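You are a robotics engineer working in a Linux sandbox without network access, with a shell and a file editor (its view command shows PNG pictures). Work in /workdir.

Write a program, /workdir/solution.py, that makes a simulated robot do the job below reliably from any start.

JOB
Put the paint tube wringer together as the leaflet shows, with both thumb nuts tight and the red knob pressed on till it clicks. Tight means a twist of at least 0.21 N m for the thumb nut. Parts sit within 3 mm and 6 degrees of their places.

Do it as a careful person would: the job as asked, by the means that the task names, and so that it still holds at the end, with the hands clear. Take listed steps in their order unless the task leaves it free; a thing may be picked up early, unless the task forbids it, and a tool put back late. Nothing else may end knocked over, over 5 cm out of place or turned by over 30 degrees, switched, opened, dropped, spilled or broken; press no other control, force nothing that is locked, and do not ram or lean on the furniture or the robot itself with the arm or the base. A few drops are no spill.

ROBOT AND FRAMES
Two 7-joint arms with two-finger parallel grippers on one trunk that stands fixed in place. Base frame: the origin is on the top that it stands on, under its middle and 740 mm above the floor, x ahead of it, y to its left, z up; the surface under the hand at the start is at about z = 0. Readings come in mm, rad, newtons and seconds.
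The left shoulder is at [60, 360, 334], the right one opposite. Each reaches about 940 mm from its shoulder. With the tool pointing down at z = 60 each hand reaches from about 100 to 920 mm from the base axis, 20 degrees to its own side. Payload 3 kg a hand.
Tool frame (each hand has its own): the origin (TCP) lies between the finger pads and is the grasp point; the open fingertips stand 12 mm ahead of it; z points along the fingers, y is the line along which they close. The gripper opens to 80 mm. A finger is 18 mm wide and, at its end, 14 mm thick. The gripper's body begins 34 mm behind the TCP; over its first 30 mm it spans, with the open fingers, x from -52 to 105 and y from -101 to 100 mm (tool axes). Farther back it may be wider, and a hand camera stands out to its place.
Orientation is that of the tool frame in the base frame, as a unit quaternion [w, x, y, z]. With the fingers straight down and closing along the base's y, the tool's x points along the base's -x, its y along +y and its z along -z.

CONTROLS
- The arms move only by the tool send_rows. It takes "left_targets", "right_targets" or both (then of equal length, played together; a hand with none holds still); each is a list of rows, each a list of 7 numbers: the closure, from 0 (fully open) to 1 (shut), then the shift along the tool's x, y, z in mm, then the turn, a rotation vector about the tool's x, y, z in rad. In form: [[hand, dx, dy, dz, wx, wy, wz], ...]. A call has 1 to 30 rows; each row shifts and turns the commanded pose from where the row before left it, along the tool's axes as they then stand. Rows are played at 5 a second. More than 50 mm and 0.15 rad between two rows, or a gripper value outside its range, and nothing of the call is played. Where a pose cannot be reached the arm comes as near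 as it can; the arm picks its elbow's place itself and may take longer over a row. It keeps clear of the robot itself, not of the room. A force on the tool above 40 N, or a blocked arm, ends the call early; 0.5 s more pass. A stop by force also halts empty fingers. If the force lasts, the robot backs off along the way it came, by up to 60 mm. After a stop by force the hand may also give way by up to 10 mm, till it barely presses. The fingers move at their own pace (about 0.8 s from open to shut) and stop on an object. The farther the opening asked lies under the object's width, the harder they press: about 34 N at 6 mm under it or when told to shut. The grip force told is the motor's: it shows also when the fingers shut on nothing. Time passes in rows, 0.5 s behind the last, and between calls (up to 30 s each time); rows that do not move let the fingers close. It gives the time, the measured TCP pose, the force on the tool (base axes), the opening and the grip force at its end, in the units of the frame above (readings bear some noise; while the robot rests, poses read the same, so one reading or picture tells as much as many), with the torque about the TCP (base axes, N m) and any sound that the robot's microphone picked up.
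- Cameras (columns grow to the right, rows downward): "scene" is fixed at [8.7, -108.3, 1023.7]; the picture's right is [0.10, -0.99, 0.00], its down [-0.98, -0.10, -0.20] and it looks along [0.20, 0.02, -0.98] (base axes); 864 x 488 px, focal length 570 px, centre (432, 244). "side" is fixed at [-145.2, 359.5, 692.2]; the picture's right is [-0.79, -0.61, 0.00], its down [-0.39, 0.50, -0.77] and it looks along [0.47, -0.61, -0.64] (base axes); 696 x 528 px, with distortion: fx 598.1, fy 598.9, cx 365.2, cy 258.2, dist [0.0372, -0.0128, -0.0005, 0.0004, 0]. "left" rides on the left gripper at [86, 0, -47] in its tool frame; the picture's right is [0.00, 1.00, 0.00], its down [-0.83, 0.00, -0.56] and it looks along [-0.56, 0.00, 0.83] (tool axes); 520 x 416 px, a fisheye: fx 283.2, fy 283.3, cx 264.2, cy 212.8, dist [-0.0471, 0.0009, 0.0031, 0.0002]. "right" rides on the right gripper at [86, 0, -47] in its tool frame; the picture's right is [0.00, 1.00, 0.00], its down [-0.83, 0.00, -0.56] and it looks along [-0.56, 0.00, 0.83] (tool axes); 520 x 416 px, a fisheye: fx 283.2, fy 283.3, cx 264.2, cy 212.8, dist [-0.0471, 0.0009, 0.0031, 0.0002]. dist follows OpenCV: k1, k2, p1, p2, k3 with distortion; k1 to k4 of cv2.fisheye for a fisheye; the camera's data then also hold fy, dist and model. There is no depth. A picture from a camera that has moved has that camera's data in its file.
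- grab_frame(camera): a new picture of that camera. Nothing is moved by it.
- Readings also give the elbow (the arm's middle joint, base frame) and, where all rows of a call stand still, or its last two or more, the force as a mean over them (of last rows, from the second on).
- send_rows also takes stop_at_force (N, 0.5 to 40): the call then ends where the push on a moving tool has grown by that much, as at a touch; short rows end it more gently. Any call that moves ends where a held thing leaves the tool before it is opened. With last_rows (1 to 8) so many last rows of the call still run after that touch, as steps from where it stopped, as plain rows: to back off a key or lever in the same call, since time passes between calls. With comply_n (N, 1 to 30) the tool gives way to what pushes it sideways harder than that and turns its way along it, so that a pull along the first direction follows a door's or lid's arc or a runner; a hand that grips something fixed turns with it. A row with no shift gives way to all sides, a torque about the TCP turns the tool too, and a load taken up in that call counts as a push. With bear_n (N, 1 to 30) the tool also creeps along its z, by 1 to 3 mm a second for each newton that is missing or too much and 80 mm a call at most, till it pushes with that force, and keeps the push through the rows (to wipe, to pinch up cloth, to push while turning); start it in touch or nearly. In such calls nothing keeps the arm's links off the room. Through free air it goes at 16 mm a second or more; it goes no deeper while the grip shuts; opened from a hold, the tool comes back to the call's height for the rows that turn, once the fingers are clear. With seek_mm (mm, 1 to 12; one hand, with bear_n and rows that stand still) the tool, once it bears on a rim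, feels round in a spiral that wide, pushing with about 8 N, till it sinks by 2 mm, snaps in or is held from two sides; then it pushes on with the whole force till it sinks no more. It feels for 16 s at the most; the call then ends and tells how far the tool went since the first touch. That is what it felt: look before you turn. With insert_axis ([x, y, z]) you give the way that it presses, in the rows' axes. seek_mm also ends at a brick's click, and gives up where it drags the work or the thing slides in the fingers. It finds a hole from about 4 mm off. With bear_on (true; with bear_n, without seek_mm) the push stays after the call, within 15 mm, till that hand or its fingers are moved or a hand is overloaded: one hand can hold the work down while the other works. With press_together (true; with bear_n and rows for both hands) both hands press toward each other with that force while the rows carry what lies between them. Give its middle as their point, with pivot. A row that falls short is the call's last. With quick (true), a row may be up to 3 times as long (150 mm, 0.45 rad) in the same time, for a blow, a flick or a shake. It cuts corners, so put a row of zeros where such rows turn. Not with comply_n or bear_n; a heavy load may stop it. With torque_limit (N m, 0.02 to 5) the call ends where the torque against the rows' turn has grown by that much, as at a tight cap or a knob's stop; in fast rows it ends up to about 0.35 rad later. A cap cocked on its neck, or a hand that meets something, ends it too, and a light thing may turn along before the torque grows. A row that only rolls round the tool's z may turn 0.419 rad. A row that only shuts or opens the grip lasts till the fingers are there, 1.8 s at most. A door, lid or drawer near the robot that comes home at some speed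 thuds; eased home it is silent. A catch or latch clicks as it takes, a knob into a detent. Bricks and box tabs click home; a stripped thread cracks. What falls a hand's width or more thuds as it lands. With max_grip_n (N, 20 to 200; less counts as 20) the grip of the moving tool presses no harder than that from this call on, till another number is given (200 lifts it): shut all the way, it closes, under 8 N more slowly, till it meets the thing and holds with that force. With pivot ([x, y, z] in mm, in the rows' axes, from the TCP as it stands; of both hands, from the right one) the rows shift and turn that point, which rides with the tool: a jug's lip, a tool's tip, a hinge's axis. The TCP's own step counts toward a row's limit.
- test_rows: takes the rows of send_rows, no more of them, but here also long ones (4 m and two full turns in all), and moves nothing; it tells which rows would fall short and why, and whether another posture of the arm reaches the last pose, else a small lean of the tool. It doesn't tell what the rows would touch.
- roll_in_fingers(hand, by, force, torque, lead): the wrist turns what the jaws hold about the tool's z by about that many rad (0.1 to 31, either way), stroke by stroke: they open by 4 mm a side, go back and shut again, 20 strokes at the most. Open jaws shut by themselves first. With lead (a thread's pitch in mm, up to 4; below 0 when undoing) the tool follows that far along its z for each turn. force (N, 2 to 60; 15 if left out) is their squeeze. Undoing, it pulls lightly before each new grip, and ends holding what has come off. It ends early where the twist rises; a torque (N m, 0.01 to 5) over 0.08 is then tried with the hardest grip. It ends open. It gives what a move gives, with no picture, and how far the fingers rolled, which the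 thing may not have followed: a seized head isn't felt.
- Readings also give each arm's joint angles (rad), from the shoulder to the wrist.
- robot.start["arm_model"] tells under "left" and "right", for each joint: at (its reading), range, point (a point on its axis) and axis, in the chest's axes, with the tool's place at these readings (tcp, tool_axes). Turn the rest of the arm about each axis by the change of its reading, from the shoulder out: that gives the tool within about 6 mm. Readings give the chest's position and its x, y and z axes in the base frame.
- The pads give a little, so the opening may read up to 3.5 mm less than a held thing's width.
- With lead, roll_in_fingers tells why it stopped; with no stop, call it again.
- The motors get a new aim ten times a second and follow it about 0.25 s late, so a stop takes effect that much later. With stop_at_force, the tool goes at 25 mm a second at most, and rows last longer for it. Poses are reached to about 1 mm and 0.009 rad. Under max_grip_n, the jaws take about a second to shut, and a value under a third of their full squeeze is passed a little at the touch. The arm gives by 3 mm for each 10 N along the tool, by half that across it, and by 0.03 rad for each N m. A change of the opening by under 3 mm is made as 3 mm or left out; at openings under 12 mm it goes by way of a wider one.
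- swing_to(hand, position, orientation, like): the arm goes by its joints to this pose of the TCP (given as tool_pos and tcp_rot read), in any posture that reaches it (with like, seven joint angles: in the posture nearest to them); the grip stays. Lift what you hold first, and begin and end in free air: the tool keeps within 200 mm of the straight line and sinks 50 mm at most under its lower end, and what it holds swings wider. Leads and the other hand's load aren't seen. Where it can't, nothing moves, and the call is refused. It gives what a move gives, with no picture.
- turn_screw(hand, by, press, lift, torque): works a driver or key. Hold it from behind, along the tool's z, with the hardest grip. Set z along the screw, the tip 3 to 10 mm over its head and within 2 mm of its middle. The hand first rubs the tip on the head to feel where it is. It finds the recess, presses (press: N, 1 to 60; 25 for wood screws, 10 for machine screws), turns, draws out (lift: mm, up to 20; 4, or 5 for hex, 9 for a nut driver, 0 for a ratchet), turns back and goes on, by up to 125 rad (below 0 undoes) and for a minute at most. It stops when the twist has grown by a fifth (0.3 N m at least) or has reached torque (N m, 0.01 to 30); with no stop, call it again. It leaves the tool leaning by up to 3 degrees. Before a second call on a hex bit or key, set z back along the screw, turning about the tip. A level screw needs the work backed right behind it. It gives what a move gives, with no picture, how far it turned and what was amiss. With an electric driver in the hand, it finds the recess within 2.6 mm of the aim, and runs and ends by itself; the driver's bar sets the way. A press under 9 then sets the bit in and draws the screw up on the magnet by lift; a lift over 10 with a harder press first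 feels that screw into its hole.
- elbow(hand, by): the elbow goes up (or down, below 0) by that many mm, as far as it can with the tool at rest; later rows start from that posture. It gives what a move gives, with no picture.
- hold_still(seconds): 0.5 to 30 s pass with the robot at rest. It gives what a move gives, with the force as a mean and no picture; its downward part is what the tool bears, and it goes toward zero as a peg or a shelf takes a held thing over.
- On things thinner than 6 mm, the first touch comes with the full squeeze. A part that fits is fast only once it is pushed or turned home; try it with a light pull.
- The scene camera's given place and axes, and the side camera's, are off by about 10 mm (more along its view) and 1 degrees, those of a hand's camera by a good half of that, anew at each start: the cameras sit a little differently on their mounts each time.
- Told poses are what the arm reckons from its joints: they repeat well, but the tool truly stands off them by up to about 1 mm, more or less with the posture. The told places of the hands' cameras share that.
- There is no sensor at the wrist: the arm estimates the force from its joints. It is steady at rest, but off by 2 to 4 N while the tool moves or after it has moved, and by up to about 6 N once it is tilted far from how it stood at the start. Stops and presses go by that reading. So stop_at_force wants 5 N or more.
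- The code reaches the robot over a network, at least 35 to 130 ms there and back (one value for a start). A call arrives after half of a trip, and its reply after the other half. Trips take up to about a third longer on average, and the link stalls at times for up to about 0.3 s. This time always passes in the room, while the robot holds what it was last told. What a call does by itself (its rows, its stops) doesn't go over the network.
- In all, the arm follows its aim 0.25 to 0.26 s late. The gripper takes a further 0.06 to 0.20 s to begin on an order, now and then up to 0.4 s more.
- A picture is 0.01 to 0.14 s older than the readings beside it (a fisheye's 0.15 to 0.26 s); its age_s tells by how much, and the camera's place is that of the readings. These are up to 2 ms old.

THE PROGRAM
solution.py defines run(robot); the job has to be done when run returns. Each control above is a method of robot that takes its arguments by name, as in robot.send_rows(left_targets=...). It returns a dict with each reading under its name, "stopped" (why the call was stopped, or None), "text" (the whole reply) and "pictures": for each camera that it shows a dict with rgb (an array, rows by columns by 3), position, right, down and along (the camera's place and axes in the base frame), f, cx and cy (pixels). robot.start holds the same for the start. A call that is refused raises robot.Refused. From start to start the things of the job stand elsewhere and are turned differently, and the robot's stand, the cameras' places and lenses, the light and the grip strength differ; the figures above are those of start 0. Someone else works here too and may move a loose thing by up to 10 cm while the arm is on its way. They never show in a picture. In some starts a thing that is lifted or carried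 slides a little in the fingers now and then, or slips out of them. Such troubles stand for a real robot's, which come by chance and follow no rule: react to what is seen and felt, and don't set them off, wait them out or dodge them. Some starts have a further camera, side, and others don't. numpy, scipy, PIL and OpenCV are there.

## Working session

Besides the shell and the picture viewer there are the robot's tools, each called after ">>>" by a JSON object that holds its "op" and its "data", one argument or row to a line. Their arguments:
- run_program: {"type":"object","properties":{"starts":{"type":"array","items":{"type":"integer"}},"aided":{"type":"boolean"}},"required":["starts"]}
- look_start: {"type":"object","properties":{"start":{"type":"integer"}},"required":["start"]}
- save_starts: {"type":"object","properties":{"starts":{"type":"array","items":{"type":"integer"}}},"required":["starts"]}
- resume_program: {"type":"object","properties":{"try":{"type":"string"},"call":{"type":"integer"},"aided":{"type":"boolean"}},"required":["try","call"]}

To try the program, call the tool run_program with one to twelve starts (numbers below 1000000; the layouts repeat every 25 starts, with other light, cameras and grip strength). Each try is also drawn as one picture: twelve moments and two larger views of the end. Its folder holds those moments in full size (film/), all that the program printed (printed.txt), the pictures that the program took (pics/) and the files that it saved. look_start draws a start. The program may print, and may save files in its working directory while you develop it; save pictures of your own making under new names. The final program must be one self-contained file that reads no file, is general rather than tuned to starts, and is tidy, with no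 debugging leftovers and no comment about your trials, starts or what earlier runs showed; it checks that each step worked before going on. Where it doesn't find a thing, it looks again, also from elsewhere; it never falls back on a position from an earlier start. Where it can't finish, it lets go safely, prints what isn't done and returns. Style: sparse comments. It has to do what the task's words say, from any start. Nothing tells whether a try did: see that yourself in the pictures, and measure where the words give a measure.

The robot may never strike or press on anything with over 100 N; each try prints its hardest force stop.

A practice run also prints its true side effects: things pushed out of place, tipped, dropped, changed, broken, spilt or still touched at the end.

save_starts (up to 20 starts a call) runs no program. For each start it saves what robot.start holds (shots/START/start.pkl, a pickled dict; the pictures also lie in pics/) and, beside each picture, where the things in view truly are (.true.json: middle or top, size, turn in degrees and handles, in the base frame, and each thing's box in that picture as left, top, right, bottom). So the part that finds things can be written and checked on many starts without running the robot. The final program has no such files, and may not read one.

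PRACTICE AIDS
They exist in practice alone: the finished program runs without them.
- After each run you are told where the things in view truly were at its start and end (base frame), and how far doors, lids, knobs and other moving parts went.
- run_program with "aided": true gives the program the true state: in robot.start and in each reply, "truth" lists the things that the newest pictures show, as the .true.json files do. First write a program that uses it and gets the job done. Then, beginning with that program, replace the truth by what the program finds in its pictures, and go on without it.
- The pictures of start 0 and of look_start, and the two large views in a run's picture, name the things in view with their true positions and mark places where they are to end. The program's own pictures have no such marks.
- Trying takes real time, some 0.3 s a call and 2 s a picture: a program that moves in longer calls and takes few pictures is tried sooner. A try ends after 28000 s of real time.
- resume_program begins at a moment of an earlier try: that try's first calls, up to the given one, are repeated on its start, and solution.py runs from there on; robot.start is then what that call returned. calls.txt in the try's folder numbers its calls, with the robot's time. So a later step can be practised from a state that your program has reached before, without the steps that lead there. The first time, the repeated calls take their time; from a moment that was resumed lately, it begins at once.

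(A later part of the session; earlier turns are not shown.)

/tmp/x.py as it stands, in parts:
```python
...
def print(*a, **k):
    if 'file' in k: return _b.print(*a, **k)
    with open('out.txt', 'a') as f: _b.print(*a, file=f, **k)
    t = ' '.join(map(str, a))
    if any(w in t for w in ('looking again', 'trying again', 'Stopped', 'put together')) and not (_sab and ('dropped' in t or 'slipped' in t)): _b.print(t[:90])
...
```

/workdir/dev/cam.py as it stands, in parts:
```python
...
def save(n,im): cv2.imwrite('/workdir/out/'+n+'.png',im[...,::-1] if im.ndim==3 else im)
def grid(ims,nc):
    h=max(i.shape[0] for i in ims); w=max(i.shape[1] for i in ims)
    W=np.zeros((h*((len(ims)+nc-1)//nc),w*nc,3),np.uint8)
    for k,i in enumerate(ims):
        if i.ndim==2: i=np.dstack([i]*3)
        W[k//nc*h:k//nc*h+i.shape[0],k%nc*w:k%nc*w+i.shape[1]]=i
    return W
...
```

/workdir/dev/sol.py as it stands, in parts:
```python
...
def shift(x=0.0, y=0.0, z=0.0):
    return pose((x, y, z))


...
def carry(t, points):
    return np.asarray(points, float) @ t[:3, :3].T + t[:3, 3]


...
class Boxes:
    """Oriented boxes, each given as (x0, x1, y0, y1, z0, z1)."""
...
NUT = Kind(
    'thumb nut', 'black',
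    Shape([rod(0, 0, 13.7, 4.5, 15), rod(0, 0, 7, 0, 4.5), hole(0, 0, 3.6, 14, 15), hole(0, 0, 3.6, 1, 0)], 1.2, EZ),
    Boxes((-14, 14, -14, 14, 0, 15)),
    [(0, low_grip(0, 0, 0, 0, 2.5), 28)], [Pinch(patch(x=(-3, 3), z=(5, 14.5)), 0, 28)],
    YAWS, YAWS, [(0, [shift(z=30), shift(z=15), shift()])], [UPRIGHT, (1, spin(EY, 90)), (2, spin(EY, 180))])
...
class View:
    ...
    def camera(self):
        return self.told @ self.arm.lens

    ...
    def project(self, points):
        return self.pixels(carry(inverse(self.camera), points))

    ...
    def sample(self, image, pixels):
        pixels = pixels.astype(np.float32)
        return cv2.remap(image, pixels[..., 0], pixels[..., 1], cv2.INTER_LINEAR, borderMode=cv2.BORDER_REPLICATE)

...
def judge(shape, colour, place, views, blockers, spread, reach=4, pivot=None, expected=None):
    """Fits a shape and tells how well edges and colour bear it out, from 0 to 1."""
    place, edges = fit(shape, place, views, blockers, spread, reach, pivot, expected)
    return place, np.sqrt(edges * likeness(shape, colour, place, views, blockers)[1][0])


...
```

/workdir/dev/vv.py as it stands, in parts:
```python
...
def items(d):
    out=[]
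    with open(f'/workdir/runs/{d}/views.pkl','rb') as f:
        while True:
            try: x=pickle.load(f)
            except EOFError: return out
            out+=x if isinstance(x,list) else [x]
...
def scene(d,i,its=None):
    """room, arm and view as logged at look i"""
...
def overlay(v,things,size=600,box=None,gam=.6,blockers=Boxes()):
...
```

```bash
cd /workdir; cat src/j_*.py
```

```text
# ---------------------------------------------------------------- the job

PITCH, THREAD = 1.0, 8.7
RUN_DOWN_TORQUE = 0.25
NIP_TORQUES = (0.42, 0.33, 0.27)


def plane_along(point, normal, direction):
    """Axes at a point with z along the normal and y as near as can be to the direction."""
    x = np.cross(direction, normal)
    x /= np.linalg.norm(x)
    return pose(point, np.array([x, np.cross(normal, x), normal]).T)


def squared(in_hand):
    """The closing fingers turn a part till its nearest axis lies along their way."""
    axis = in_hand[:3, np.abs(in_hand[1, :3]).argmax()]
    return nudge(np.r_[0, 0, 0, np.cross(axis, EY) * np.sign(axis[1])]) @ in_hand


def short_of(arm, target, way):
    return (target - arm.tool)[:3, 3] @ way


def slide(arm, target, way, short, force):
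    """Moves the hand along the way till it is that far short of the target, or meets something."""
    arm.move(shift(*(short_of(arm, target, way) - short) * way) @ arm.tool, speed=15, stop_at_force=force)


class Job(Scout):
    def shifts_of(self, parts, room):
        """Ways to take any of the parts, to put it down more handily and nearer to the right way up."""
        picks = []
        for turning, (arm, toll), part in product((True, False), ((self.right, 11), (self.left, 13)), parts):
            stage, rest = part.kind.lie(part.place)
            toll += 10 * (stage + part.shifts) + 14 * (not turning)
            if (turning or stage) and all(move.cost > toll + 4 for move in picks):
                self.park(room.other(arm))
                if turning:
                    rest = next(better for lower, better in part.kind.rests if lower == max(stage - 1, 0))
                for move in shift_picks(room, arm, part, rest, self.random):
                    move.cost += toll
                    picks.append(move)
        return cheapest(picks)

    def hemmed_in(self):
        """Ways to take a part from beside the frame that would be hard to get at once the wringer has grown."""
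        room, kinds = self.room, [kind for kind, _ in STEPS]
        for part in room.loose():
            turn_at = kinds.index(part.kind)
            if turn_at and not part.cleared and np.linalg.norm((part.place - room.frame)[:2, 3]) < 170:
                later = copy.copy(room)
                later.parts = ([Part(kind, room.frame @ seat) for kind, seat in STEPS[:turn_at + (kinds.count(part.kind) > 1)]]
                               + [other for other in room.parts if kinds.index(other.kind) >= turn_at])
                cost = min((move.cost for move in self.shifts_of([part], later)), default=np.inf)
                picks = self.shifts_of([part], room) if cost > 19 else []
                print('hemmed', part.kind.name, round(cost, 1), picks and round(picks[0].cost, 1))  # dbg
                if picks and picks[0].cost < cost - 2:
                    return picks
                part.cleared = True
        return []

    def choose(self, kind, seat):
        """The best ways to take a part of this kind straight to its seat, or else to shift it or another."""
        room = self.room
        parts = [part for part in room.loose() if part.kind is kind]
        self.grips, picks = {}, self.hemmed_in() if room.parts == room.loose() else []
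        if picks:
            return picks
        for arm, toll in ((self.right, 0), (self.left, 3)):
            self.park(room.other(arm))
            self.grips[arm] = [(cost + toll, *rest) for cost, *rest in seat_grips(room, arm, parts[0], seat)]
            for part in parts:
                picks += direct_picks(room, arm, part, part.place, self.grips[arm])
            if picks and cheapest(picks)[0].cost < 11 + 10 * min(part.shifts for part in parts):
                return cheapest(picks)
        if any(self.grips.values()):
            picks += self.shifts_of(parts, room)
            if not picks:
                self.draw_out(parts[0])
        if not picks:
            self.grips = {}
            points = [part.middle for part in parts] + [room.frame[:3, 3]]
            picks = self.shifts_of([other for other in room.loose() if other not in parts and not other.shifts
                                    and np.linalg.norm(other.middle - points, axis=1).min() < 130], room)
        if not picks:
            raise Failed(f'no hand can get at the {kind.name}')
        return cheapest(picks)

    def draw_out(self, part):
        """Draws a part that cannot be gripped where it lies out into the open, if there is a way."""
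        for arm in self.room.arms:
            self.park(self.room.other(arm))
            moves = drag_moves(self.room, arm, part)
            if moves:
                arm.open_to(0)
                above, touch, end = self.travel(arm, moves).path
                arm.way_out.append(above)
                arm.move(shift(z=-min(14, part.middle[2] + 2)) @ touch, speed=25, stop_at_force=6)
                print('  drag from', (arm.tool - touch)[:3, 3].round(1), (end - touch)[:3, 3].round(), arm.force)  # dbg
                arm.move(pose((end - touch)[:3, 3]) @ arm.tool, speed=25, bear_n=8, stop_at_force=15)
                print('  drag to', (arm.tool - end)[:3, 3].round(1), arm.force, arm.reply['stopped'])  # dbg
                arm.way_out[-1] = shift(z=45) @ arm.tool
                self.lose(part, (part.middle + end[:3, 3]) / 2)
                raise Failed(f'the {part.kind.name} had to be drawn into the open')

    def hover(self, picks):
        """Goes over a part and looks at it again. Returns the move, or None if that has to be planned anew."""
        room, arm = self.room, picks[0].arm
        self.park(room.other(arm))
        if not arm.calibrated:
            self.calibrate(arm)
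        arm.open_to(picks[0].opening)
        move = self.travel(arm, [move for move in picks if move.arm is arm and move.opening == picks[0].opening])
        part, kind, blockers = move.part, move.part.kind, room.things(move.part, holders=False)
        self.focus, view = part.middle, self.look(arm)
        print(kind.name, arm.side, 'direct' if move.rest is None else 'shift', round(move.cost, 1), 'at', arm.reply['clock'])  # dbg
        if not view.shows(kind.shape, move.place, blockers):
            view = self.view_of(arm, part.middle, heading(arm.tool), 100, blockers)
            self.travel(arm, [move])
        place, score = locate(kind.shape, kind.colour, move.place, [view], blockers, square(10), 12)
        print(f'  above: {score:.2f}', twist(inverse(move.place) @ place).round(2))  # dbg
        moved = max(apart(place, move.place)) > 3.5
        if score < (CERTAIN if moved else SURE):
            room.parts.remove(part)
            raise Failed(f'the {kind.name} is not where it was')
        self.note(part, place)
        move.view = view
        return None if moved else move

    def take(self, move):
        arm, part, kind = move.arm, move.part, move.part.kind
        place, blockers = part.place, self.room.things(part, holders=False)
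        arm.settle_at(pose(move.lift) @ place @ move.hold, 100, 0.6)
        arm.feel_to(place @ move.hold)
        view = self.look(arm)
        if view.shows(kind.shape, place, blockers):
            place, _ = fit(kind.shape, place, [move.view, view], blockers, (2, 2, 1.5, 0.3, 0.3, 2), 6)
            place, edges = fit(kind.shape, place, [view], blockers, (0.5, 0.5, 0.5, 0.3, 0.3, 1), 3)
            print(f'  down: {edges:.2f}', twist(inverse(part.place) @ place).round(2))  # dbg
            if edges < 0.55 and likeness(kind.shape, kind.colour, place, [view], blockers)[1][0] < 0.25:
                raise Failed(f'the {kind.name} is not between the fingers')
            if apart(arm.tool, place @ move.hold)[0] > 0.5:
                arm.move(place @ move.hold, speed=25, stop_at_force=8)
        arm.in_hand = arm.as_taken = squared(inverse(arm.tool) @ place)
        arm.open_to(0)
        arm.play(arm.still(2))
        if not max(move.width - 5, 1) < arm.width < (move.width + 3 if move.rest is None else move.opening - 1):
            raise Failed(f'the fingers did not close well on the {kind.name}')
        arm.held, arm.held_width = part, arm.width

    def lift(self, arm):
        part, way_out = arm.held, list(arm.way_out)
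        arm.back_out()
        self.check_grip(arm)
        if arm.reply['stopped']:
            self.let_go(arm, 6)
            arm.way_out = way_out
            self.lose(part, part.middle)
            raise Failed(f'the {part.kind.name} does not come free')

    def check_grip(self, arm):
        part = arm.held
        if arm.width < arm.held_width - min(4, arm.held_width / 2):
            arm.held = None
            self.lose(part, arm.tool[:3, 3])
            raise Failed(f'the {part.kind.name} slipped out of the fingers')

    def lose(self, part, near):
        self.room.parts.remove(part)
        self.tumbled.add(part.kind)
        self.focus = near

    def inspect_load(self, arm, view):
        """Finds how the held part sits in the fingers, where it may have slid or turned."""
        self.check_grip(arm)
        kind, tool, blockers = arm.held.kind, view.tool, self.room.things()
        if not view.shows(kind.shape, tool @ arm.in_hand, blockers):
            return
        pivot = plane_along(carry(tool, (0, 0, 5)), tool[:3, 1], -EZ)
        # From so close, bright parts mirror their surroundings, and only edges count.
        place, score = judge(kind.shape, None, tool @ arm.in_hand, [view], blockers, (0.7, 1, 1, 0.6, 0.6, 1), 3, pivot)
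        for span, angle, gain in (((-2, 2, -2, 12), 14, 0.05), ((-6, 6, -6, 14), 40, 0.15)):
            slid, better = locate(kind.shape, None, tool @ arm.as_taken, [view], blockers, span, angle,
                                  (0.7, 4, 1.2, 0.8, 0.8, angle / 3), pivot)
            print(f'  in hand: {score:.2f}/{better:.2f}', end='')  # dbg
            if better > score + gain:
                place, score = slid, better
            if score > 0.78:
                break
        if score < 0.6:
            raise Failed(f'the {kind.name} has moved in the fingers')
        arm.in_hand = inverse(tool) @ place
        print('', (arm.in_hand[:3, 3] - arm.as_taken[:3, 3]).round(1), np.degrees(rotvec(arm.in_hand[:3, :3] @ arm.as_taken[:3, :3].T)).round(1), end='')  # dbg

    def align(self, arm, seat):
        """Places the held part and the frame from one picture, and returns the frame's place."""
        room, view = self.room, self.look(arm)
        self.inspect_load(arm, view)
        blockers = room.things(frame=False) + arm.held.kind.boxes.at(arm.tool @ arm.in_hand, 1.5)
        frame, share = fit(FRAME_SHAPE, room.frame, [view], blockers, (1.5, 1.5, 1.5, 0.2, 0.2, 0.4), 4, room.frame @ seat)
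        print(f'  frame: {share:.2f}', twist(inverse(room.frame) @ frame)[:3].round(1))  # dbg
        return frame if share > 0.3 else room.frame

    def let_go(self, arm, play):
        arm.open_to(min(arm.width + 1 + play, 80))
        arm.play(arm.still(2))
        arm.held = None

    def put_down(self, arm, rest, choosy):
        room, part, kind = self.room, arm.held, arm.held.kind
        moves = put_moves(room, arm, part, rest, inverse(arm.in_hand), arm.width, arm.q)
        if choosy and kind.stage(rest) == 0:
            for move in moves[:12]:
                move.cost += min((pick.cost for each, grips in self.grips.items()
                                  for pick in direct_picks(room, each, part, move.place, grips)), default=30)
            moves = cheapest(moves[:12])
        move = self.travel(arm, moves)
        place = move.path[-1] @ arm.in_hand
        with contextlib.suppress(Failed):
            self.inspect_load(arm, self.look(arm))
        if not arm.held:
            raise Failed(f'the {kind.name} slipped out of the fingers')
        arm.way_out.append(arm.tool)
        arm.move(shift(z=-2) @ place @ inverse(arm.in_hand), speed=50, stop_at_force=6)
        print('  put down', (arm.tool @ arm.in_hand - place)[:3, 3].round(1), move.place[:3, 3].round())  # dbg
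        if choosy and (arm.tool @ arm.in_hand - place)[2, 3] > 4:
            room.clutter += kind.boxes.at(move.place, 15)
            raise Failed(f'something lies under the {kind.name}')
        self.let_go(arm, 8)
        arm.back_out()
        turned = kind.stage(part.place) > 0
        part.place, part.lift, part.shifts, part.cleared = move.place, LIFT * EZ, part.shifts + 1, True
        view, blockers, score = self.look(arm), room.things(part), 1
        if view.shows(kind.shape, part.place, blockers):
            part.place, score = locate(kind.shape, kind.colour, move.place, [view], blockers, square(10), 45)
            print(f'  lies: {score:.2f}', twist(inverse(move.place) @ part.place).round(2))  # dbg
        if turned or score < CERTAIN:
            self.lose(part, move.place[:3, 3])
            raise Failed(f'the {kind.name} may not lie as it was put down')

    def present(self, arm, seat):
        """Brings the held part up to its seat. Returns where the tool has to go from there, and which way."""
        room, hold = self.room, inverse(arm.in_hand)
        choices = (seat_moves(room, arm, arm.held, seat, spin(hold[:3, 1], tilt) @ hold, arm.width + 1, 0)
                   for tilt in (0, 1.5, -1.5, 3, -3))
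        move = self.travel(arm, next(filter(None, choices), []))
        *approach, release = [inverse(room.frame) @ tool @ arm.in_hand for tool in move.path]
        frame = self.align(arm, seat)
        for place in approach[1:]:
            arm.feel_to(frame @ place @ inverse(arm.in_hand))
        frame = self.align(arm, seat)
        arm.settle_at(frame @ approach[-1] @ inverse(arm.in_hand), 20, 0.3)
        arm.way_out.append(arm.tool)
        way = frame[:3, :3] @ (release - approach[-1])[:3, 3]
        return frame @ release @ inverse(arm.in_hand), way / np.linalg.norm(way)

    def engage(self, arm, seat):
        """Gets the held part into its seat, or a nut on to its stud. Returns the tool's pose at the seat, and the way."""
        part = arm.held
        to_go = (self.room.frame @ seat - part.place)[:3, 3]
        if part.kind is NUT and np.linalg.norm(to_go[:2]) < 3 and abs(to_go[2]) < THREAD:
            return pose(to_go * EZ) @ arm.tool, -EZ
        self.lift(arm)
        part.place = self.room.frame @ seat
        push = {NUT: self.start_nut, KNOB: self.press_on}.get(part.kind, self.slide_in)
        for tries_left in (2, 1, 0):
            try:
                target, way = self.present(arm, seat)
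                push(arm, target, way)
                return target, way
            except Failed as trouble:
                if not (tries_left and arm.held):
                    raise
                print(f'{trouble}; trying again')
                self.check_grip(arm)
                arm.back_out()
                arm.move(shift(z=25) @ arm.tool, speed=50, stop_at_force=15)
                self.inspect_load(arm, self.look(arm))

    def mount(self, arm, seat):
        part = arm.held
        target, way = self.engage(arm, seat)
        part.place = self.room.frame @ seat
        if part.kind is NUT:
            self.tighten(arm, target, way)
        else:
            self.let_go(arm, 6)
        arm.back_out()
        # The nut's twist and the knob's click have already told that they are home.
        if part.kind not in (NUT, KNOB) and not self.is_seated(arm, part, LIKELY):
            raise Failed(f'the {part.kind.name} does not sit in its place')
        part.mounted = True

    def slide_in(self, arm, target, way):
        # A part that is let go above its seat meets nothing that it could be pressed against.
        beyond = 0 if apart(target @ arm.in_hand, arm.held.place)[0] > 3 else 2
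        for _ in range(4):
            before = short_of(arm, target, way)
            slide(arm, target, way, -beyond, 14)
            print('  in:', bool(arm.reply['stopped']), (arm.tool - target)[:3, 3].round(1), arm.force)  # dbg
            self.check_grip(arm)
            if short_of(arm, target, way) > max(1.5, before - 1):
                arm.press(way, 12, 3)
                print('  seek:', (arm.tool - target)[:3, 3].round(1), tail(arm))  # dbg
            if short_of(arm, target, way) < 1.5:
                return
        if short_of(arm, target, way) > 4:
            raise Failed(f'the {arm.held.kind.name} does not go in')

    def start_nut(self, arm, target, way):
        arm.move(target, speed=15, stop_at_force=6)
        print('  touch:', (arm.tool - target)[:3, 3].round(1), arm.force)  # dbg
        if short_of(arm, target, way) > THREAD:
            arm.press(way, 8, 3)
            print('  seek:', (arm.tool - target)[:3, 3].round(1), tail(arm))  # dbg
        self.check_grip(arm)
        if not 2 < short_of(arm, target, way) < THREAD:
            raise Failed('the thumb nut does not go on its stud')

    def tighten(self, arm, target, way):
        """Runs the nut down and nips it up as hard as the fingers' grip allows."""
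        part, arm.held, to_go = arm.held, None, short_of(arm, target, way)
        for _ in range(10):
            reached = arm.roll(by=31, lead=PITCH, torque=RUN_DOWN_TORQUE)
            to_go -= PITCH * arm.reply['fingers rolled'] / (2 * np.pi)
            # The hand creeps over the strokes, so its height is set anew.
            if to_go < (2.5 if reached else -2):
                slide(arm, target, way, 0.5, 8)
                if any(arm.roll(by=1.2, force=60, torque=torque) for torque in NIP_TORQUES):
                    return
            slide(arm, target, way, 3.5, 8)
        arm.open_to(0)
        if arm.width > arm.held_width / 2:
            raise Stuck('the thumb nut does not get tight')
        self.lose(part, part.middle)
        raise Failed('the thumb nut came off its stud')

    def press_on(self, arm, target, way):
        arm.clicked = False
        arm.move(target, speed=15, stop_at_force=8)
        print('  touch:', (arm.tool - target)[:3, 3].round(1), arm.force)  # dbg
        for _ in range(3):
            arm.press(way, 30, 3)
            print('  press:', (arm.tool - target)[:3, 3].round(1), arm.force, arm.clicked, tail(arm))  # dbg
            if arm.clicked:
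                return
            self.check_grip(arm)
        raise Failed('the red knob does not click')

    def is_seated(self, arm, part, least):
        """Looks for a part in its seat. If it is not home, it is noted where it is seen, or else as lost."""
        room, kind, seated = self.room, part.kind, part.place
        outer, *_, before, last = (room.frame[:3, :3] @ out[:3, 3] for out in kind.entries[0][1])
        blockers, pivot = room.things(part), plane_along(part.middle, room.frame[:3, 0], before - last)
        views, place, score, part.lift = [self.look(arm)], seated, 0, outer
        for yaws in ((), (0, 130, -130)):
            views = [view for view in views + self.views_of(arm, part.middle, yaws, 110, room.things(part, frame=False))
                     if view.shows(kind.shape, seated, blockers)]
            if views:
                place, score = locate(kind.shape, kind.colour, seated, views, blockers, (-1, 1, -2, 22), 10, (1, 6, 0.7, 1, 2, 4), pivot)
            distance, angle = apart(place, seated)
            print(f'  seated: {score:.2f}', len(views), (place - seated)[:3, 3].round(1), round(angle, 1))  # dbg
            if score > least and distance < 2.8 and angle < 5:
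                return True
        part.place, self.focus = place, part.middle
        if score < SURE or (place - seated)[:3, 3] @ pivot[:3, 1] < -3:
            self.lose(part, part.middle)
        return False

    def fell_in(self, kind, seat):
        """Tells whether a part that slipped out over its seat has gone home by itself."""
        part = Part(kind, self.room.frame @ seat)
        if kind not in self.tumbled or kind not in self.missing() or np.linalg.norm((part.middle - self.focus)[:2]) > 70:
            return False
        self.room.parts.append(part)
        part.mounted = self.is_seated(self.right, part, SURE) and kind not in (NUT, KNOB)
        return part.mounted

    def empty_hands(self):
        self.pause()
        for arm in self.room.arms:
            part = arm.held
            with contextlib.suppress(Failed):
                if part:
                    self.check_grip(arm)
                    arm.back_out()
                    upward = (arm.tool @ arm.in_hand)[2, :3]
                    self.put_down(arm, max((rest for _, rest in part.kind.rests), key=lambda rest: rest[2, :3] @ upward), False)
            if arm.held:
                arm.way_out.append(arm.tool)
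                arm.move(shift(z=-arm.tool[2, 3]) @ arm.tool, speed=50, stop_at_force=6)
                self.lose(part, arm.tool[:3, 3])
            if arm.closure == 1:
                self.let_go(arm, 6)
            arm.back_out()

    def recover(self, kind, seat):
        """Gets the hands empty and clear and takes stock anew. Tells whether the step turns out to be done."""
        self.empty_hands()
        self.park(self.left)
        self.room.surveyed, focus = False, self.focus
        done = self.fell_in(kind, seat)
        views = self.views_of(self.right, focus * [1, 1, 0], (0, 110, -110), 190)
        self.refresh(views)
        self.search(views)
        return done

    def step(self, kind, seat):
        troubled, searches_left = False, 3
        for _ in range(20):
            try:
                if troubled and self.recover(kind, seat):
                    return
                troubled = False
                if all(part.kind is not kind for part in self.room.loose()):
                    if not searches_left:
                        raise Stuck(f'the {kind.name} was not found')
                    searches_left -= 1
                    self.tumbled.add(kind)
                    raise Failed(f'no {kind.name} is in sight')
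                move = self.hover(self.choose(kind, seat))
                if move is None:
                    continue
                self.take(move)
                if move.rest is None:
                    return self.mount(move.arm, seat)
                self.lift(move.arm)
                self.put_down(move.arm, move.rest, True)
            except Failed as trouble:
                print(f'{trouble}; looking again')
                troubled = True
        raise Stuck(f'the {kind.name} could not be mounted')


def tail(arm):  # dbg
    return arm.reply['text'].split('chest axes')[-1].split('\n', 1)[-1].replace('\n', ' | ')[:300]  # dbg
  # dbg
  # dbg
def run(robot):
    job, steps = Job(robot), list(STEPS)
    try:
        job.survey()
        while steps:
            job.step(*steps[0])
            steps.pop(0)
        print('The wringer is put together.')
    except (Failed, Stuck, robot.Refused) as trouble:
        print(f'Stopped, since {trouble}. Not done:', ', '.join(kind.name for kind, _ in steps))
    with contextlib.suppress(Failed, robot.Refused):
        job.empty_hands()
        job.park(job.left)
        job.park(job.right)
```

```bash
cd /workdir; cat dev/r_log.py dev/g1.py dev/st.py dev/raw.py dev/s.py; ls runs | tail -8
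```

```text
import pickle as _pickle, os as _os, time as _time, builtins as _b, traceback as _tb
_views, _short = [], []
def print(*a, **k):
    if 'file' in k: return _b.print(*a, **k)
    with open('out.txt', 'a') as f: _b.print(*a, file=f, **k)
    t = ' '.join(map(str, a))
    if any(w in t for w in ('looking again', 'trying again', 'Stopped', 'put together')) and not (_sab and ('dropped' in t or 'slipped' in t)): _b.print(t[:90])
def _logged(self, arm):
    reply = self.robot.hold_still(seconds=0.5)
    for each in self.room.arms: each.read(reply)
    o = self.robot.grab_frame(camera=arm.side); pic = o['pictures'][arm.side]
    r = self.room
    state = dict(lens=arm.lens, frame=r.frame, leaflet=r.leaflet, cradle=r.cradle, chock=r.chock, span=r.span, parts=[(p.kind.name, p.place, p.mounted) for p in r.parts],
                 held=arm.held and r.parts.index(arm.held), in_hand=getattr(arm, 'in_hand', None), call=self.robot.n)
    with open('views.pkl', 'ab') as f:
        _pickle.dump((pic, {k: v for k, v in reply.items() if k != 'pictures'}, o.get('truth'), arm.side, state), f)
    _views.append(0); print(f'#{len(_views) - 1}', end=' ')
    return View(pic, arm, self.room.other(arm))
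Scout.look = _logged

class _Spy:
    def __init__(self, robot): self.robot, self.start, self.Refused, self.n = robot, robot.start, robot.Refused, 0
    def __getattr__(self, name):
        def call(**k):
            try: r = getattr(self.robot, name)(**k)
            except self.Refused as e:
                print('R', end=' ')
                with open('log.txt', 'a') as f: print('REFUSED', name, k, e, file=f)
                raise
            self.n += 1
            with open('log.txt', 'a') as f: print(self.n, name, str(k)[-250:], '\n   ', ' | '.join(l for l in r.get('text', '').split('\n') if not l.startswith(('chest', 'left_' if k.get('hand', 'left' if 'left_targets' in k else '') != 'left' else 'right_'))), file=f)
            if 'heard' in r.get('text', ''): print('<' + r['text'].partition('heard:')[2].partition('\n')[0] + f' @{self.n}>', end=' ')
            return r
        return call

_KINDS = {k.name: k for k, _ in STEPS}
class _P(_pickle.Pickler):
    def persistent_id(self, o):
        return o.name if isinstance(o, Kind) else 'robot' if isinstance(o, _Spy) else 'C:' + o.__name__ if isinstance(o, type) and globals().get(o.__name__) is o and o.__module__ == __name__ else None
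class _U(_pickle.Unpickler):
    def persistent_load(self, i): return self.spy if i == 'robot' else globals()[i[2:]] if i.startswith('C:') else _KINDS[i]
_step = Job.step
def _saved(self, kind, seat):
    i = next(i for i, s in enumerate(STEPS) if s[1] is seat)
    _now[0] = i
    with open(f'state{i}.pkl', 'wb') as f: _P(f).dump(self)
    print(f'[step {i} call {self.robot.n} cpu {_time.process_time():.0f}]', end=' ')
    return _step(self, kind, seat)
Job.step = _saved
_recover, _count = Job.recover, []
def _limited(self, *a):
    _count.append(0)
    if len(_count) > 9 + 3 * len(_sab): raise Stuck('too many recoveries (dev)')
    print(f'[recover call {self.robot.n}]', end=' ')
    return _recover(self, *a)
Job.recover = _limited
_align, _swing, _sab, _now, _rng = Job.align, Arm.swing, {}, [0], np.random.default_rng()
if _os.path.exists('/workdir/dev/sabotage.txt'): _sab = eval(open('/workdir/dev/sabotage.txt').read())
def _drop(arm):
    arm.open_to(min(80, arm.width + 14)); arm.play(arm.still(4)); arm.open_to(0); arm.play(arm.still(3)); print('[dropped on purpose at', arm.tool[:3, 3].round(), ']', end=' ')
def _dropping(self, arm, seat):
    i = _now[0]
    if _sab.get(i):
        x = _sab[i].pop(0)
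        if x != 'swing': arm.move(shift(*x) @ arm.tool, speed=50, stop_at_force=8)
        if x != 'swing' or _rng.random() < .3: _drop(arm)
    return _align(self, arm, seat)
def _swinging(self, q, target=None):
    i = _now[0]
    if self.held and _sab.get(i) and _sab[i][0] == 'swing' and _rng.random() < (.8 if target is not None else .3):
        _sab[i].pop(0); _swing(self, self.q + _rng.random() * (q - self.q)); _drop(self)
        raise Failed('dropped')
    return _swing(self, q, target)
Job.align, Arm.swing = _dropping, _swinging
_run = run
def run(robot):
    np.set_printoptions(suppress=True)
    spy = _Spy(robot)
    if not _os.path.exists('/workdir/dev/resume.txt'): return _run(spy)
    d, i, n, *first = open('/workdir/dev/resume.txt').read().split(); spy.n = int(n)
    with open(f'/workdir/runs/{d}/state{i}.pkl', 'rb') as f:
        u = _U(f); u.spy = spy; job = u.load()
    for p in job.room.parts: p.__dict__.setdefault('lift', LIFT * EZ)
    job.pause()
    try:
        for kind, seat in STEPS[int((first or [i])[0]):int(first[1]) if len(first) > 1 else None]: job.step(kind, seat)
    except Stuck as e: print('Stopped', e)
    job.park(job.right)
from vv import *
import sys
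np.set_printoptions(suppress=True,linewidth=200)
def test(d,I,kind,floors=(0,),span=None):
    its=items(d); room,A,v=scene(d,I[-1],its); views=[]
    for i in I:
        r,a,v=scene(d,i,its); v.arm=A; views.append(v)
    print(d,I,[(t['centre'],t['yaw'],t['tilt']) for t in its[I[0]][2] if KN.get(t['name']) is kind])
    for h in floors:
        for st,rest in kind.rests:
            f=detect(kind,shift(z=h)@rest,views,room.things(),room.field() if h==0 else np.repeat(room.frame[:2,3],2)+square(100))
            f.sort(key=lambda r:-r[1]); print('  ',h,st,[(round(float(s),2),carry(p,kind.shape.middle).round().tolist(),round(heading(p))) for p,s in f[:2]])
if __name__=='__main__':
    test('035_start8',[154,155,156],GUIDE); test('035_start8',list(range(163,169)),GUIDE); test('035_start8',[144,145,146],GUIDE)
    test('035_start3',[124,125,126],GUIDE,(0,8.4)); test('035_start3',[133,134,135],GUIDE,(0,8.4))
from vv import *
import sol
class U(pickle.Unpickler):
    def persistent_load(self,i): return None if i=='robot' else getattr(sol,i[2:]) if i.startswith('C:') else KINDS[i]
def state(d,i):
    job=U(open(f'/workdir/runs/{d}/state{i}.pkl','rb')).load()
    for p in job.room.parts: p.__dict__.setdefault('lift', LIFT * EZ)
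    return job
from vv import *
import sys
its=items(sys.argv[1]); ims=[]
for i in sys.argv[2:]:
    im=(255*(its[int(i)][0]['rgb']/255.)**.7).astype(np.uint8).copy(); cv2.putText(im,i,(5,20),0,.6,(255,255,0),2); ims.append(im)
    print(i,its[int(i)][4]['call'],[(t['name'][:9],t['centre'],t['yaw'],t['tilt']) for t in its[int(i)][2] or [] if t['name'] in KN and (t['centre'][2]>30 or t['tilt']>3)])
cam.save('a',cam.grid(ims,min(len(ims),3)))
from vv import *
import sys
d=sys.argv[1]; its=items(d); ims=[]
for i in sys.argv[2:]:
    i=int(i); room,A,v=scene(d,i,its)
    th=[(FRAME_SHAPE,room.frame)]+[(p.kind.shape,v.tool@A.in_hand if p is A.held else p.place) for p in room.parts]
    im=overlay(v,th,int(520*1.5),(0,0,520,416)); cv2.putText(im,str(i),(5,25),0,.8,(255,255,0),2); ims.append(im)
cam.save('a',cam.grid(ims,2))
036_start14
036_start17
036_start2
037_start3
038_start12
038_start14
038_start17
038_start2
```

```bash
cd /workdir; cat dev/vv.py; grep -n "thumb nut" runs/038_start2/out.txt | tail -20 | cut -c1-220; tail -5 runs/038_start2/out.txt | cut -c1-300
```

```text
from lay import *
import cam
def items(d):
    out=[]
    with open(f'/workdir/runs/{d}/views.pkl','rb') as f:
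        while True:
            try: x=pickle.load(f)
            except EOFError: return out
            out+=x if isinstance(x,list) else [x]
def load(d,s=None):
    s=int(d.split('start')[1])%25; room=layout(s); out=[]
    for item in items(d):
        pic,r=item[:2]; A,B=room.arms[::1 if len(item)<4 or item[3]=='right' else -1]; A.read(r); B.read(r); out.append(View(pic,A,B))
    return room,out
KINDS={k.name:k for k in KN.values()}
def scene(d,i,its=None):
    """room, arm and view as logged at look i"""
    pic,r,truth,side,st=(its or items(d))[i]; room=layout(int(d.split('start')[1])%25)
    A,B=room.arms[::1 if side=='right' else -1]; A.read(r); B.read(r); A.lens=st['lens']
    for k in ('frame','leaflet','cradle','chock','span'): setattr(room,k,st[k])
    room.parts=[]
    for n,p,m in st['parts']: room.parts.append(Part(KINDS[n],p)); room.parts[-1].mounted=m
    A.held=None if st['held'] is None else room.parts[st['held']]; A.in_hand=st['in_hand']
    room.truth=[from_truth(t) for t in (truth or []) if t['name'] in KN]
    return room,A,View(pic,A,B)
def overlay(v,things,size=600,box=None,gam=.6,blockers=Boxes()):
    pts=[]
    for shape,place in things:
        idx=shape.facing(carry(inverse(place),v.camera[:3,3]),place[2,:3]); P=carry(place,shape.points[idx]); pts.append(v.project(P[v.sees(P,blockers)]))
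    uv=np.concatenate(pts) if pts else np.zeros((0,2))
    if box is None: lo=np.maximum(pts[0].min(0)-20,0).astype(int); hi=np.minimum(pts[0].max(0)+20,[520,416]).astype(int)
    else: lo,hi=np.array(box[:2]),np.array(box[2:])
    k=size/(hi-lo).max(); im=cv2.resize((255*(v.rgb/255.)**gam).astype(np.uint8)[lo[1]:hi[1],lo[0]:hi[0]],None,fx=k,fy=k,interpolation=cv2.INTER_CUBIC)
    for a in uv: cv2.circle(im,tuple(np.round(((a-lo+.5)*k-.5)*16).astype(int)),14,(255,0,255),-1,cv2.LINE_AA,4)
    return im
181:thumb nut [(0.57, 62.0, -269.0), (0.57, 320.0, -15.0), (0.55, 357.0, -28.0)]
185:#322 #323 #324 #325 #326 #327 thumb nut [(0.56, 69.0, -443.0), (0.55, 357.0, -28.0), (0.53, 457.0, -411.0)]
187:thumb nut [(0.56, 69.0, -443.0), (0.55, 357.0, -28.0), (0.53, 457.0, -411.0)]
188:#331 #332 #333 #334 #335 #336 thumb nut [(0.57, 408.0, -611.0), (0.55, 63.0, -437.0), (0.55, 357.0, -28.0)]
190:thumb nut [(0.57, 408.0, -611.0), (0.55, 63.0, -437.0), (0.55, 357.0, -28.0)]
191:no thumb nut is in sight; looking again
192:[recover call 1743] #340 #341 #342 thumb nut [(0.54, 62.0, -270.0), (0.52, 357.0, -15.0), (0.46, 167.0, -105.0)]
196:thumb nut [(0.54, 62.0, -270.0), (0.52, 357.0, -15.0), (0.46, 167.0, -105.0)]
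200:#361 #362 #363 #364 #365 #366 thumb nut [(0.55, 408.0, -609.0), (0.53, 358.0, -29.0), (0.53, 63.0, -282.0)]
204:thumb nut [(0.55, 408.0, -609.0), (0.53, 358.0, -29.0), (0.53, 63.0, -282.0)]
207:#382 #383 #384 #385 #386 #387 thumb nut [(0.6, 408.0, -611.0), (0.59, 403.0, -585.0), (0.53, 358.0, -29.0)]
208:thumb nut [(0.6, 408.0, -611.0), (0.59, 403.0, -585.0), (0.53, 358.0, -29.0)]
209:no thumb nut is in sight; looking again
210:[recover call 1947] #388 #389 #390 thumb nut [(0.59, 415.0, -217.0), (0.55, 65.0, -274.0), (0.49, 166.0, -105.0)]
214:thumb nut [(0.59, 415.0, -217.0), (0.55, 65.0, -274.0), (0.49, 166.0, -105.0)]
218:#409 #410 #411 #412 #413 #414 thumb nut [(0.59, 74.0, -452.0), (0.55, 468.0, -351.0), (0.48, 391.0, -588.0)]
222:thumb nut [(0.59, 74.0, -452.0), (0.55, 468.0, -351.0), (0.48, 391.0, -588.0)]
223:#424 #425 #426 #427 #428 #429 thumb nut [(0.59, 404.0, -585.0), (0.59, 415.0, -217.0), (0.58, 74.0, -267.0)]
226:thumb nut [(0.59, 404.0, -585.0), (0.59, 415.0, -217.0), (0.58, 74.0, -267.0)]
227:Stopped, since the thumb nut was not found. Not done: thumb nut, thumb nut, tube guide, red knob
#424 #425 #426 #427 #428 #429 thumb nut [(0.59, 404.0, -585.0), (0.59, 415.0, -217.0), (0.58, 74.0, -267.0)]
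#430 #431 #432   examined [0.0, 0.38, 0.0, 0.3, 0.36, 0.26, 0.27, 0.31, 0.11]
#433 #434 #435   examined [0.43, 0.33, 0.3]
thumb nut [(0.59, 404.0, -585.0), (0.59, 415.0, -217.0), (0.58, 74.0, -267.0)]
Stopped, since the thumb nut was not found. Not done: thumb nut, thumb nut, tube guide, red knob
```

```bash
cd /workdir; grep -n "thumb nut" runs/038_start17/out.txt | tail -20 | cut -c1-220; tail -5 runs/038_start17/out.txt | cut -c1-300; cat dev/z.py dev/z2.py
```

```text
124:[step 5 call 811 cpu 346] #129 thumb nut right direct 7.5 at 1474.5
128:the thumb nut slipped out of the fingers; looking again
131:#135 #136 #137 thumb nut [(0.6, 447.0, -407.0), (0.55, 401.0, -183.0), (0.52, 397.0, -462.0)]
135:#147 #148 #149 #150 #151 #152 thumb nut [(0.69, 173.0, -454.0), (0.62, 366.0, -449.0), (0.58, 62.0, -436.0)]
139:#162 #163 #164 #165 #166 #167 thumb nut [(0.77, 162.0, -457.0), (0.62, 369.0, -449.0), (0.56, 74.0, -453.0)]
143:#177 thumb nut right shift 13.4 at 1859.9
148:#181 thumb nut right direct 7.2 at 1900.7
162:[step 6 call 1111 cpu 437] no thumb nut is in sight; looking again
163:[recover call 1111] #185 #186 #187 thumb nut [(0.69, 192.0, -169.0), (0.64, 457.0, -421.0), (0.55, 445.0, -428.0)]
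167:#197 #198 #199 #200 #201 #202 thumb nut [(0.52, 75.0, -453.0), (0.52, 406.0, -185.0), (0.48, 365.0, -228.0)]
171:#212 #213 #214 #215 #216 #217 thumb nut [(0.78, 339.0, -305.0), (0.57, 236.0, -146.0), (0.56, 402.0, -408.0)]
175:no thumb nut is in sight; looking again
176:[recover call 1313] #227 #228 #229 thumb nut [(0.64, 457.0, -421.0), (0.6, 220.0, -185.0), (0.57, 454.0, -239.0)]
180:#239 #240 #241 #242 #243 #244 thumb nut [(0.76, 338.0, -313.0), (0.75, 338.0, -313.0), (0.61, 420.0, -420.0)]
184:#254 #255 #256 #257 #258 #259 thumb nut [(0.75, 338.0, -313.0), (0.75, 338.0, -313.0), (0.55, 516.0, -634.0)]
188:no thumb nut is in sight; looking again
189:[recover call 1489] #269 #270 #271 thumb nut [(0.64, 457.0, -421.0), (0.63, 194.0, -170.0), (0.6, 60.0, -450.0)]
193:#281 #282 #283 #284 #285 #286 thumb nut [(0.58, 416.0, -417.0), (0.54, 520.0, -566.0), (0.54, 498.0, -524.0)]
197:#296 #297 #298 #299 #300 #301 thumb nut [(0.58, 405.0, -198.0), (0.58, 416.0, -417.0), (0.54, 498.0, -524.0)]
201:Stopped, since the thumb nut was not found. Not done: thumb nut, tube guide, red knob
#296 #297 #298 #299 #300 #301 thumb nut [(0.58, 405.0, -198.0), (0.58, 416.0, -417.0), (0.54, 498.0, -524.0)]
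#302 #303 #304   examined [0.32, 0.46, 0.24]
#305 #306 #307   examined [0.0, 0.45, 0.35]
#308 #309 #310   examined [0.37, 0.47, 0.39]
Stopped, since the thumb nut was not found. Not done: thumb nut, tube guide, red knob
from vv import *
import sys
# z.py TRY kindprefix i j ... : zoom on the part; magenta = logged estimate refitted, cyan = truth
d=sys.argv[1]; its=items(d); ims=[]
for i in sys.argv[3:]:
    i=int(i); room,A,v=scene(d,i,its)
    c=[(k,p) for k,p in room.truth if k.name.startswith(sys.argv[2])]
    k,p=min(c,key=lambda x:np.linalg.norm(x[1][:3,3]-v.tool[:3,3]))
    if A.held and A.held.kind is k: p=v.tool@A.in_hand
    bl=room.fixtures()
    q,s=judge(k.shape,k.colour,p,[v],bl,(2,2,1,.3,.3,2),6)
    im=overlay(v,[(k.shape,q)],480,blockers=bl,gam=.5); cv2.putText(im,f'{i} {s:.2f} {(q-p)[:3,3].round(1)}',(5,20),0,.6,(255,255,0),2); ims.append(im)
cam.save('a',cam.grid(ims,4))
from vv import *
import sys
ims=[]
for a in sys.argv[1:]:
    d,i=a.split(':'); i=int(i); its=items(d); room,A,v=scene(d,i,its)
    k=A.held.kind; p=v.tool@A.in_hand; bl=room.things()
    pv=plane_along(carry(v.tool,(0,0,5)),v.tool[:3,1],-EZ)
    q,s=judge(k.shape,None,p,[v],bl,(.7,1,1,.6,.6,1),3,pv)
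    q2,s2=locate(k.shape,None,p,[v],bl,(-2,2,-2,12),14,(.7,4,1.2,.8,.8,5),pv)
    for q,s in ((q,s),(q2,s2)):
        e=fit(k.shape,q,[v],bl,(.01,)*6,2,pv)[1]; c=likeness(k.shape,k.colour,q,[v],bl)
        im=overlay(v,[(k.shape,q)],480,blockers=bl,gam=.5,box=(140,120,390,416)); cv2.putText(im,f'{i} {s:.2f} e{e:.2f} c{c[1][0]:.2f} {(q-p)[:3,3].round(1)}',(5,20),0,.5,(255,255,0),2); ims.append(im)
cam.save('a',cam.grid(ims,4))
```

```bash
cd /workdir/dev; cat > n1.py <<'E'
from vv import *
import sys
# list views that show a not-upright nut closely
for d in sys.argv[1:]:
    its=items(d)
    for i,it in enumerate(its):
        for t in it[2] or []:
            if 'nut' in t['name'] and t['tilt']>20:
                dist=np.linalg.norm(np.array(it[0]['position'])-t['centre'])
                if dist<260: print(d,i,t['name'],t['centre'],t['tilt'],round(dist))
E
python3 n1.py 038_start2 038_start17 | head -70
```

```text
038_start2 13 thumb nut [408.0, -252.0, 8.0] 180 251
038_start2 14 thumb nut [408.0, -252.0, 8.0] 180 237
038_start2 18 thumb nut [408.0, -252.0, 8.0] 180 159
038_start2 19 thumb nut [408.0, -252.0, 8.0] 180 159
038_start2 20 thumb nut [408.0, -252.0, 8.0] 180 154
038_start2 30 thumb nut [408.0, -252.0, 8.0] 180 254
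038_start2 34 thumb nut [408.0, -252.0, 8.0] 180 227
038_start2 35 thumb nut [408.0, -252.0, 8.0] 180 188
038_start2 38 thumb nut [408.0, -252.0, 8.0] 180 252
038_start2 45 thumb nut [408.0, -252.0, 8.0] 180 244
038_start2 50 thumb nut [408.0, -252.0, 8.0] 180 200
038_start2 51 thumb nut [408.0, -252.0, 8.0] 180 190
038_start2 52 thumb nut [408.0, -252.0, 8.0] 180 208
038_start2 53 thumb nut [408.0, -252.0, 8.0] 180 196
038_start2 54 thumb nut [408.0, -252.0, 8.0] 180 186
038_start2 55 thumb nut [408.0, -252.0, 8.0] 180 196
038_start2 56 thumb nut [408.0, -252.0, 8.0] 180 247
038_start2 57 thumb nut [408.0, -252.0, 8.0] 180 226
038_start2 58 thumb nut [408.0, -252.0, 8.0] 180 228
038_start2 64 thumb nut [408.0, -252.0, 8.0] 180 254
038_start2 66 thumb nut [408.0, -252.0, 8.0] 180 176
038_start2 70 thumb nut [408.0, -252.0, 8.0] 180 159
038_start2 71 thumb nut [408.0, -252.0, 8.0] 180 161
038_start2 72 thumb nut [408.0, -252.0, 8.0] 180 154
038_start2 75 thumb nut [408.0, -252.0, 8.0] 180 247
038_start2 83 thumb nut [408.0, -252.0, 8.0] 180 242
038_start2 84 thumb nut [408.0, -252.0, 8.0] 180 185
038_start2 87 thumb nut [408.0, -252.0, 8.0] 180 260
038_start2 88 thumb nut [408.0, -252.0, 8.0] 180 255
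038_start2 90 thumb nut [408.0, -252.0, 8.0] 180 255
038_start2 100 thumb nut [408.0, -252.0, 8.0] 180 209
038_start2 101 thumb nut [408.0, -252.0, 8.0] 180 186
038_start2 102 thumb nut [408.0, -252.0, 8.0] 180 156
038_start2 103 thumb nut [408.0, -252.0, 8.0] 180 210
038_start2 104 thumb nut [408.0, -252.0, 8.0] 180 173
038_start2 105 thumb nut [408.0, -252.0, 8.0] 180 199
038_start2 106 thumb nut [408.0, -252.0, 8.0] 180 188
038_start2 107 thumb nut [408.0, -252.0, 8.0] 180 198
038_start2 109 thumb nut [408.0, -252.0, 8.0] 180 242
038_start2 113 thumb nut [408.0, -252.0, 8.0] 180 213
038_start2 115 thumb nut [408.0, -252.0, 8.0] 180 232
038_start2 117 thumb nut [408.0, -252.0, 8.0] 180 238
038_start2 119 thumb nut [408.0, -252.0, 8.0] 180 159
038_start2 120 thumb nut [408.0, -252.0, 8.0] 180 156
038_start2 121 thumb nut [408.0, -252.0, 8.0] 180 158
038_start2 127 thumb nut [408.0, -252.0, 8.0] 180 235
038_start2 136 thumb nut [408.0, -252.0, 8.0] 180 196
038_start2 137 thumb nut [408.0, -252.0, 8.0] 180 244
038_start2 149 thumb nut [408.0, -252.0, 8.0] 180 191
038_start2 150 thumb nut [408.0, -252.0, 8.0] 180 237
038_start2 151 thumb nut [408.0, -252.0, 8.0] 180 138
038_start2 152 thumb nut [408.0, -252.0, 8.0] 180 250
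038_start2 153 thumb nut [408.0, -252.0, 8.0] 180 220
038_start2 154 thumb nut [408.0, -252.0, 8.0] 180 129
038_start2 155 thumb nut [408.0, -252.0, 8.0] 180 116
038_start2 156 thumb nut [408.0, -252.0, 8.0] 180 129
038_start2 163 thumb nut [408.0, -252.0, 8.0] 180 200
038_start2 164 thumb nut [408.0, -252.0, 8.0] 180 191
038_start2 165 thumb nut [408.0, -252.0, 8.0] 180 201
038_start2 166 thumb nut [408.0, -252.0, 8.0] 180 193
038_start2 167 thumb nut [408.0, -252.0, 8.0] 180 149
038_start2 170 thumb nut [414.0, -220.0, 8.0] 180 230
038_start2 171 thumb nut [414.0, -220.0, 8.0] 180 232
038_start2 172 thumb nut [414.0, -220.0, 8.0] 180 158
038_start2 173 thumb nut [414.0, -220.0, 8.0] 180 206
038_start2 179 thumb nut [414.0, -220.0, 8.0] 180 234
038_start2 190 thumb nut [414.0, -220.0, 8.0] 180 234
038_start2 191 thumb nut [414.0, -220.0, 8.0] 180 209
038_start2 192 thumb nut [414.0, -220.0, 8.0] 180 245
038_start2 194 thumb nut [414.0, -220.0, 8.0] 180 232
```

```bash
cd /workdir/dev; cat > n1.py <<'E'
from vv import *
import sys
for d in sys.argv[1:]:
    its=items(d); seen={}
    for i,it in enumerate(its):
        for t in it[2] or []:
            if 'nut' in t['name']:
                dist=np.linalg.norm(np.array(it[0]['position'])-t['centre'])
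                seen.setdefault((t['name'],*t['centre'],t['tilt']),[]).append((round(dist),i))
    for k,v in seen.items(): print(d,k,sorted(v)[:6])
E
python3 n1.py 038_start2 038_start17 | head -70
```

```text
038_start2 ('thumb nut', 370.0, -285.0, 8.0, 0) [(107, 11), (167, 10), (206, 9), (244, 8), (254, 6), (263, 7)]
038_start2 ('thumb nut', 257.0, -341.0, 8.0, 0) [(107, 257), (110, 104), (137, 11), (138, 51), (140, 54), (141, 117)]
038_start2 ('thumb nut', 408.0, -252.0, 8.0, 180) [(116, 155), (129, 154), (129, 156), (138, 151), (149, 167), (154, 20)]
038_start2 ('thumb nut', 414.0, -220.0, 8.0, 180) [(126, 206), (126, 250), (155, 310), (155, 391), (156, 214), (156, 265)]
038_start2 ('thumb nut', 376.0, -421.0, 52.0, 0) [(109, 258)]
038_start2 ('thumb nut', 375.0, -421.0, 8.0, 0) [(101, 261), (128, 259), (150, 260)]
038_start2 ('thumb nut', 403.0, -104.0, 8.0, 180) [(152, 298), (153, 266), (153, 311), (153, 392), (154, 299), (154, 356)]
038_start17 ('thumb nut', 169.0, -596.0, 8.0, 0) [(102, 130), (129, 111), (130, 84), (148, 107), (152, 129), (164, 110)]
038_start17 ('thumb nut', 171.0, -464.0, 8.0, 0) [(69, 111), (98, 178), (123, 110), (127, 84), (140, 177), (155, 108)]
038_start17 ('thumb nut', 460.0, -417.0, 8.0, 180) [(142, 211), (142, 268), (142, 307), (147, 226), (148, 158), (148, 179)]
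038_start17 ('thumb nut', 300.0, -544.0, 52.0, 0) [(98, 179)]
038_start17 ('thumb nut', 300.0, -543.0, 8.0, 0) [(102, 182), (121, 180), (152, 181)]
038_start17 ('thumb nut', 328.0, -305.0, 137.0, 0) [(101, 183)]
038_start17 ('thumb nut', 328.0, -305.0, 120.0, 0) [(102, 184)]
038_start17 ('thumb nut', 327.0, -305.0, 106.0, 0) [(45, 206), (61, 306), (63, 210), (64, 267), (66, 203), (67, 290)]
```

```bash
cd /workdir/dev; cat > n2.py <<'E'
from vv import *
ims=[]
for d,I in (('038_start2',(155,154,206,250,298,266)),('038_start17',(211,268,226,158))):
    its=items(d)
    for i in I:
        room,A,v=scene(d,i,its)
        c=[t for t in its[i][2] if 'nut' in t['name'] and t['tilt']==180]
        c=min(c,key=lambda t:np.linalg.norm(v.camera[:3,3]-t['centre']))
        p=shift(*c['centre'][:2])@NUT.rests[2][1]
        q,s=judge(NUT.shape,'black',p,[v],Boxes(),(2,2,1,.3,.3,2),6)
        uv=v.project(q[:3,3]).astype(int); box=(max(uv[0]-40,0),max(uv[1]-40,0),min(uv[0]+40,520),min(uv[1]+40,416))
        im=overlay(v,[(NUT.shape,q)],320,box=box,gam=.6); cv2.putText(im,f'{i} {s:.2f}',(5,20),0,.6,(255,255,0),2); ims.append(im)
        px=v.project(carry(q,[(6,0,0),(-6,0,0),(0,6,0),(11,0,4.5),(-11,0,4.5)]))[None]
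        print(i,v.sample(v.chroma,px).round(2).tolist())
cam.save('a',cam.grid(ims,5))
E
python3 n2.py
```

```text
155 [[[0.3100000023841858, -0.009999999776482582], [0.3100000023841858, 0.0], [0.3199999928474426, -0.009999999776482582], [0.3400000035762787, -0.029999999329447746], [0.3199999928474426, -0.019999999552965164]]]
154 [[[0.36000001430511475, -0.05000000074505806], [0.33000001311302185, -0.009999999776482582], [0.33000001311302185, -0.03999999910593033], [0.3400000035762787, -0.05999999865889549], [0.33000001311302185, -0.029999999329447746]]]
206 [[[0.49000000953674316, 1.6200000047683716], [0.5, 1.659999966621399], [0.5299999713897705, 1.7300000190734863], [0.10000000149011612, 0.699999988079071], [-0.029999999329447746, 0.1899999976158142]]]
250 [[[0.4699999988079071, 1.590000033378601], [0.41999998688697815, 1.4800000190734863], [0.5, 1.6399999856948853], [0.10000000149011612, 0.699999988079071], [-0.009999999776482582, 0.23999999463558197]]]
298 [[[0.5199999809265137, 1.7599999904632568], [0.5400000214576721, 1.809999942779541], [0.5199999809265137, 1.7699999809265137], [-0.019999999552965164, 0.28999999165534973], [0.3199999928474426, 1.2899999618530273]]]
266 [[[0.5699999928474426, 1.8600000143051147], [0.5600000023841858, 1.840000033378601], [0.5199999809265137, 1.7699999809265137], [-0.05000000074505806, 0.23999999463558197], [0.10000000149011612, 0.8700000047683716]]]
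211 [[[0.6000000238418579, 1.7400000095367432], [0.5299999713897705, 1.5800000429153442], [0.5299999713897705, 1.5700000524520874], [0.05000000074505806, 0.4000000059604645], [-0.0, 0.20000000298023224]]]
268 [[[0.6000000238418579, 1.75], [0.5899999737739563, 1.7300000190734863], [0.5799999833106995, 1.7000000476837158], [0.019999999552965164, 0.25999999046325684], [-0.009999999776482582, 0.18000000715255737]]]
226 [[[0.5299999713897705, 1.590000033378601], [0.5299999713897705, 1.590000033378601], [0.5, 1.5199999809265137], [0.019999999552965164, 0.17000000178813934], [0.019999999552965164, 0.18000000715255737]]]
158 [[[0.49000000953674316, 1.5199999809265137], [0.49000000953674316, 1.5], [0.6200000047683716, 1.7899999618530273], [0.10000000149011612, 0.41999998688697815], [0.0, 0.1899999976158142]]]
```

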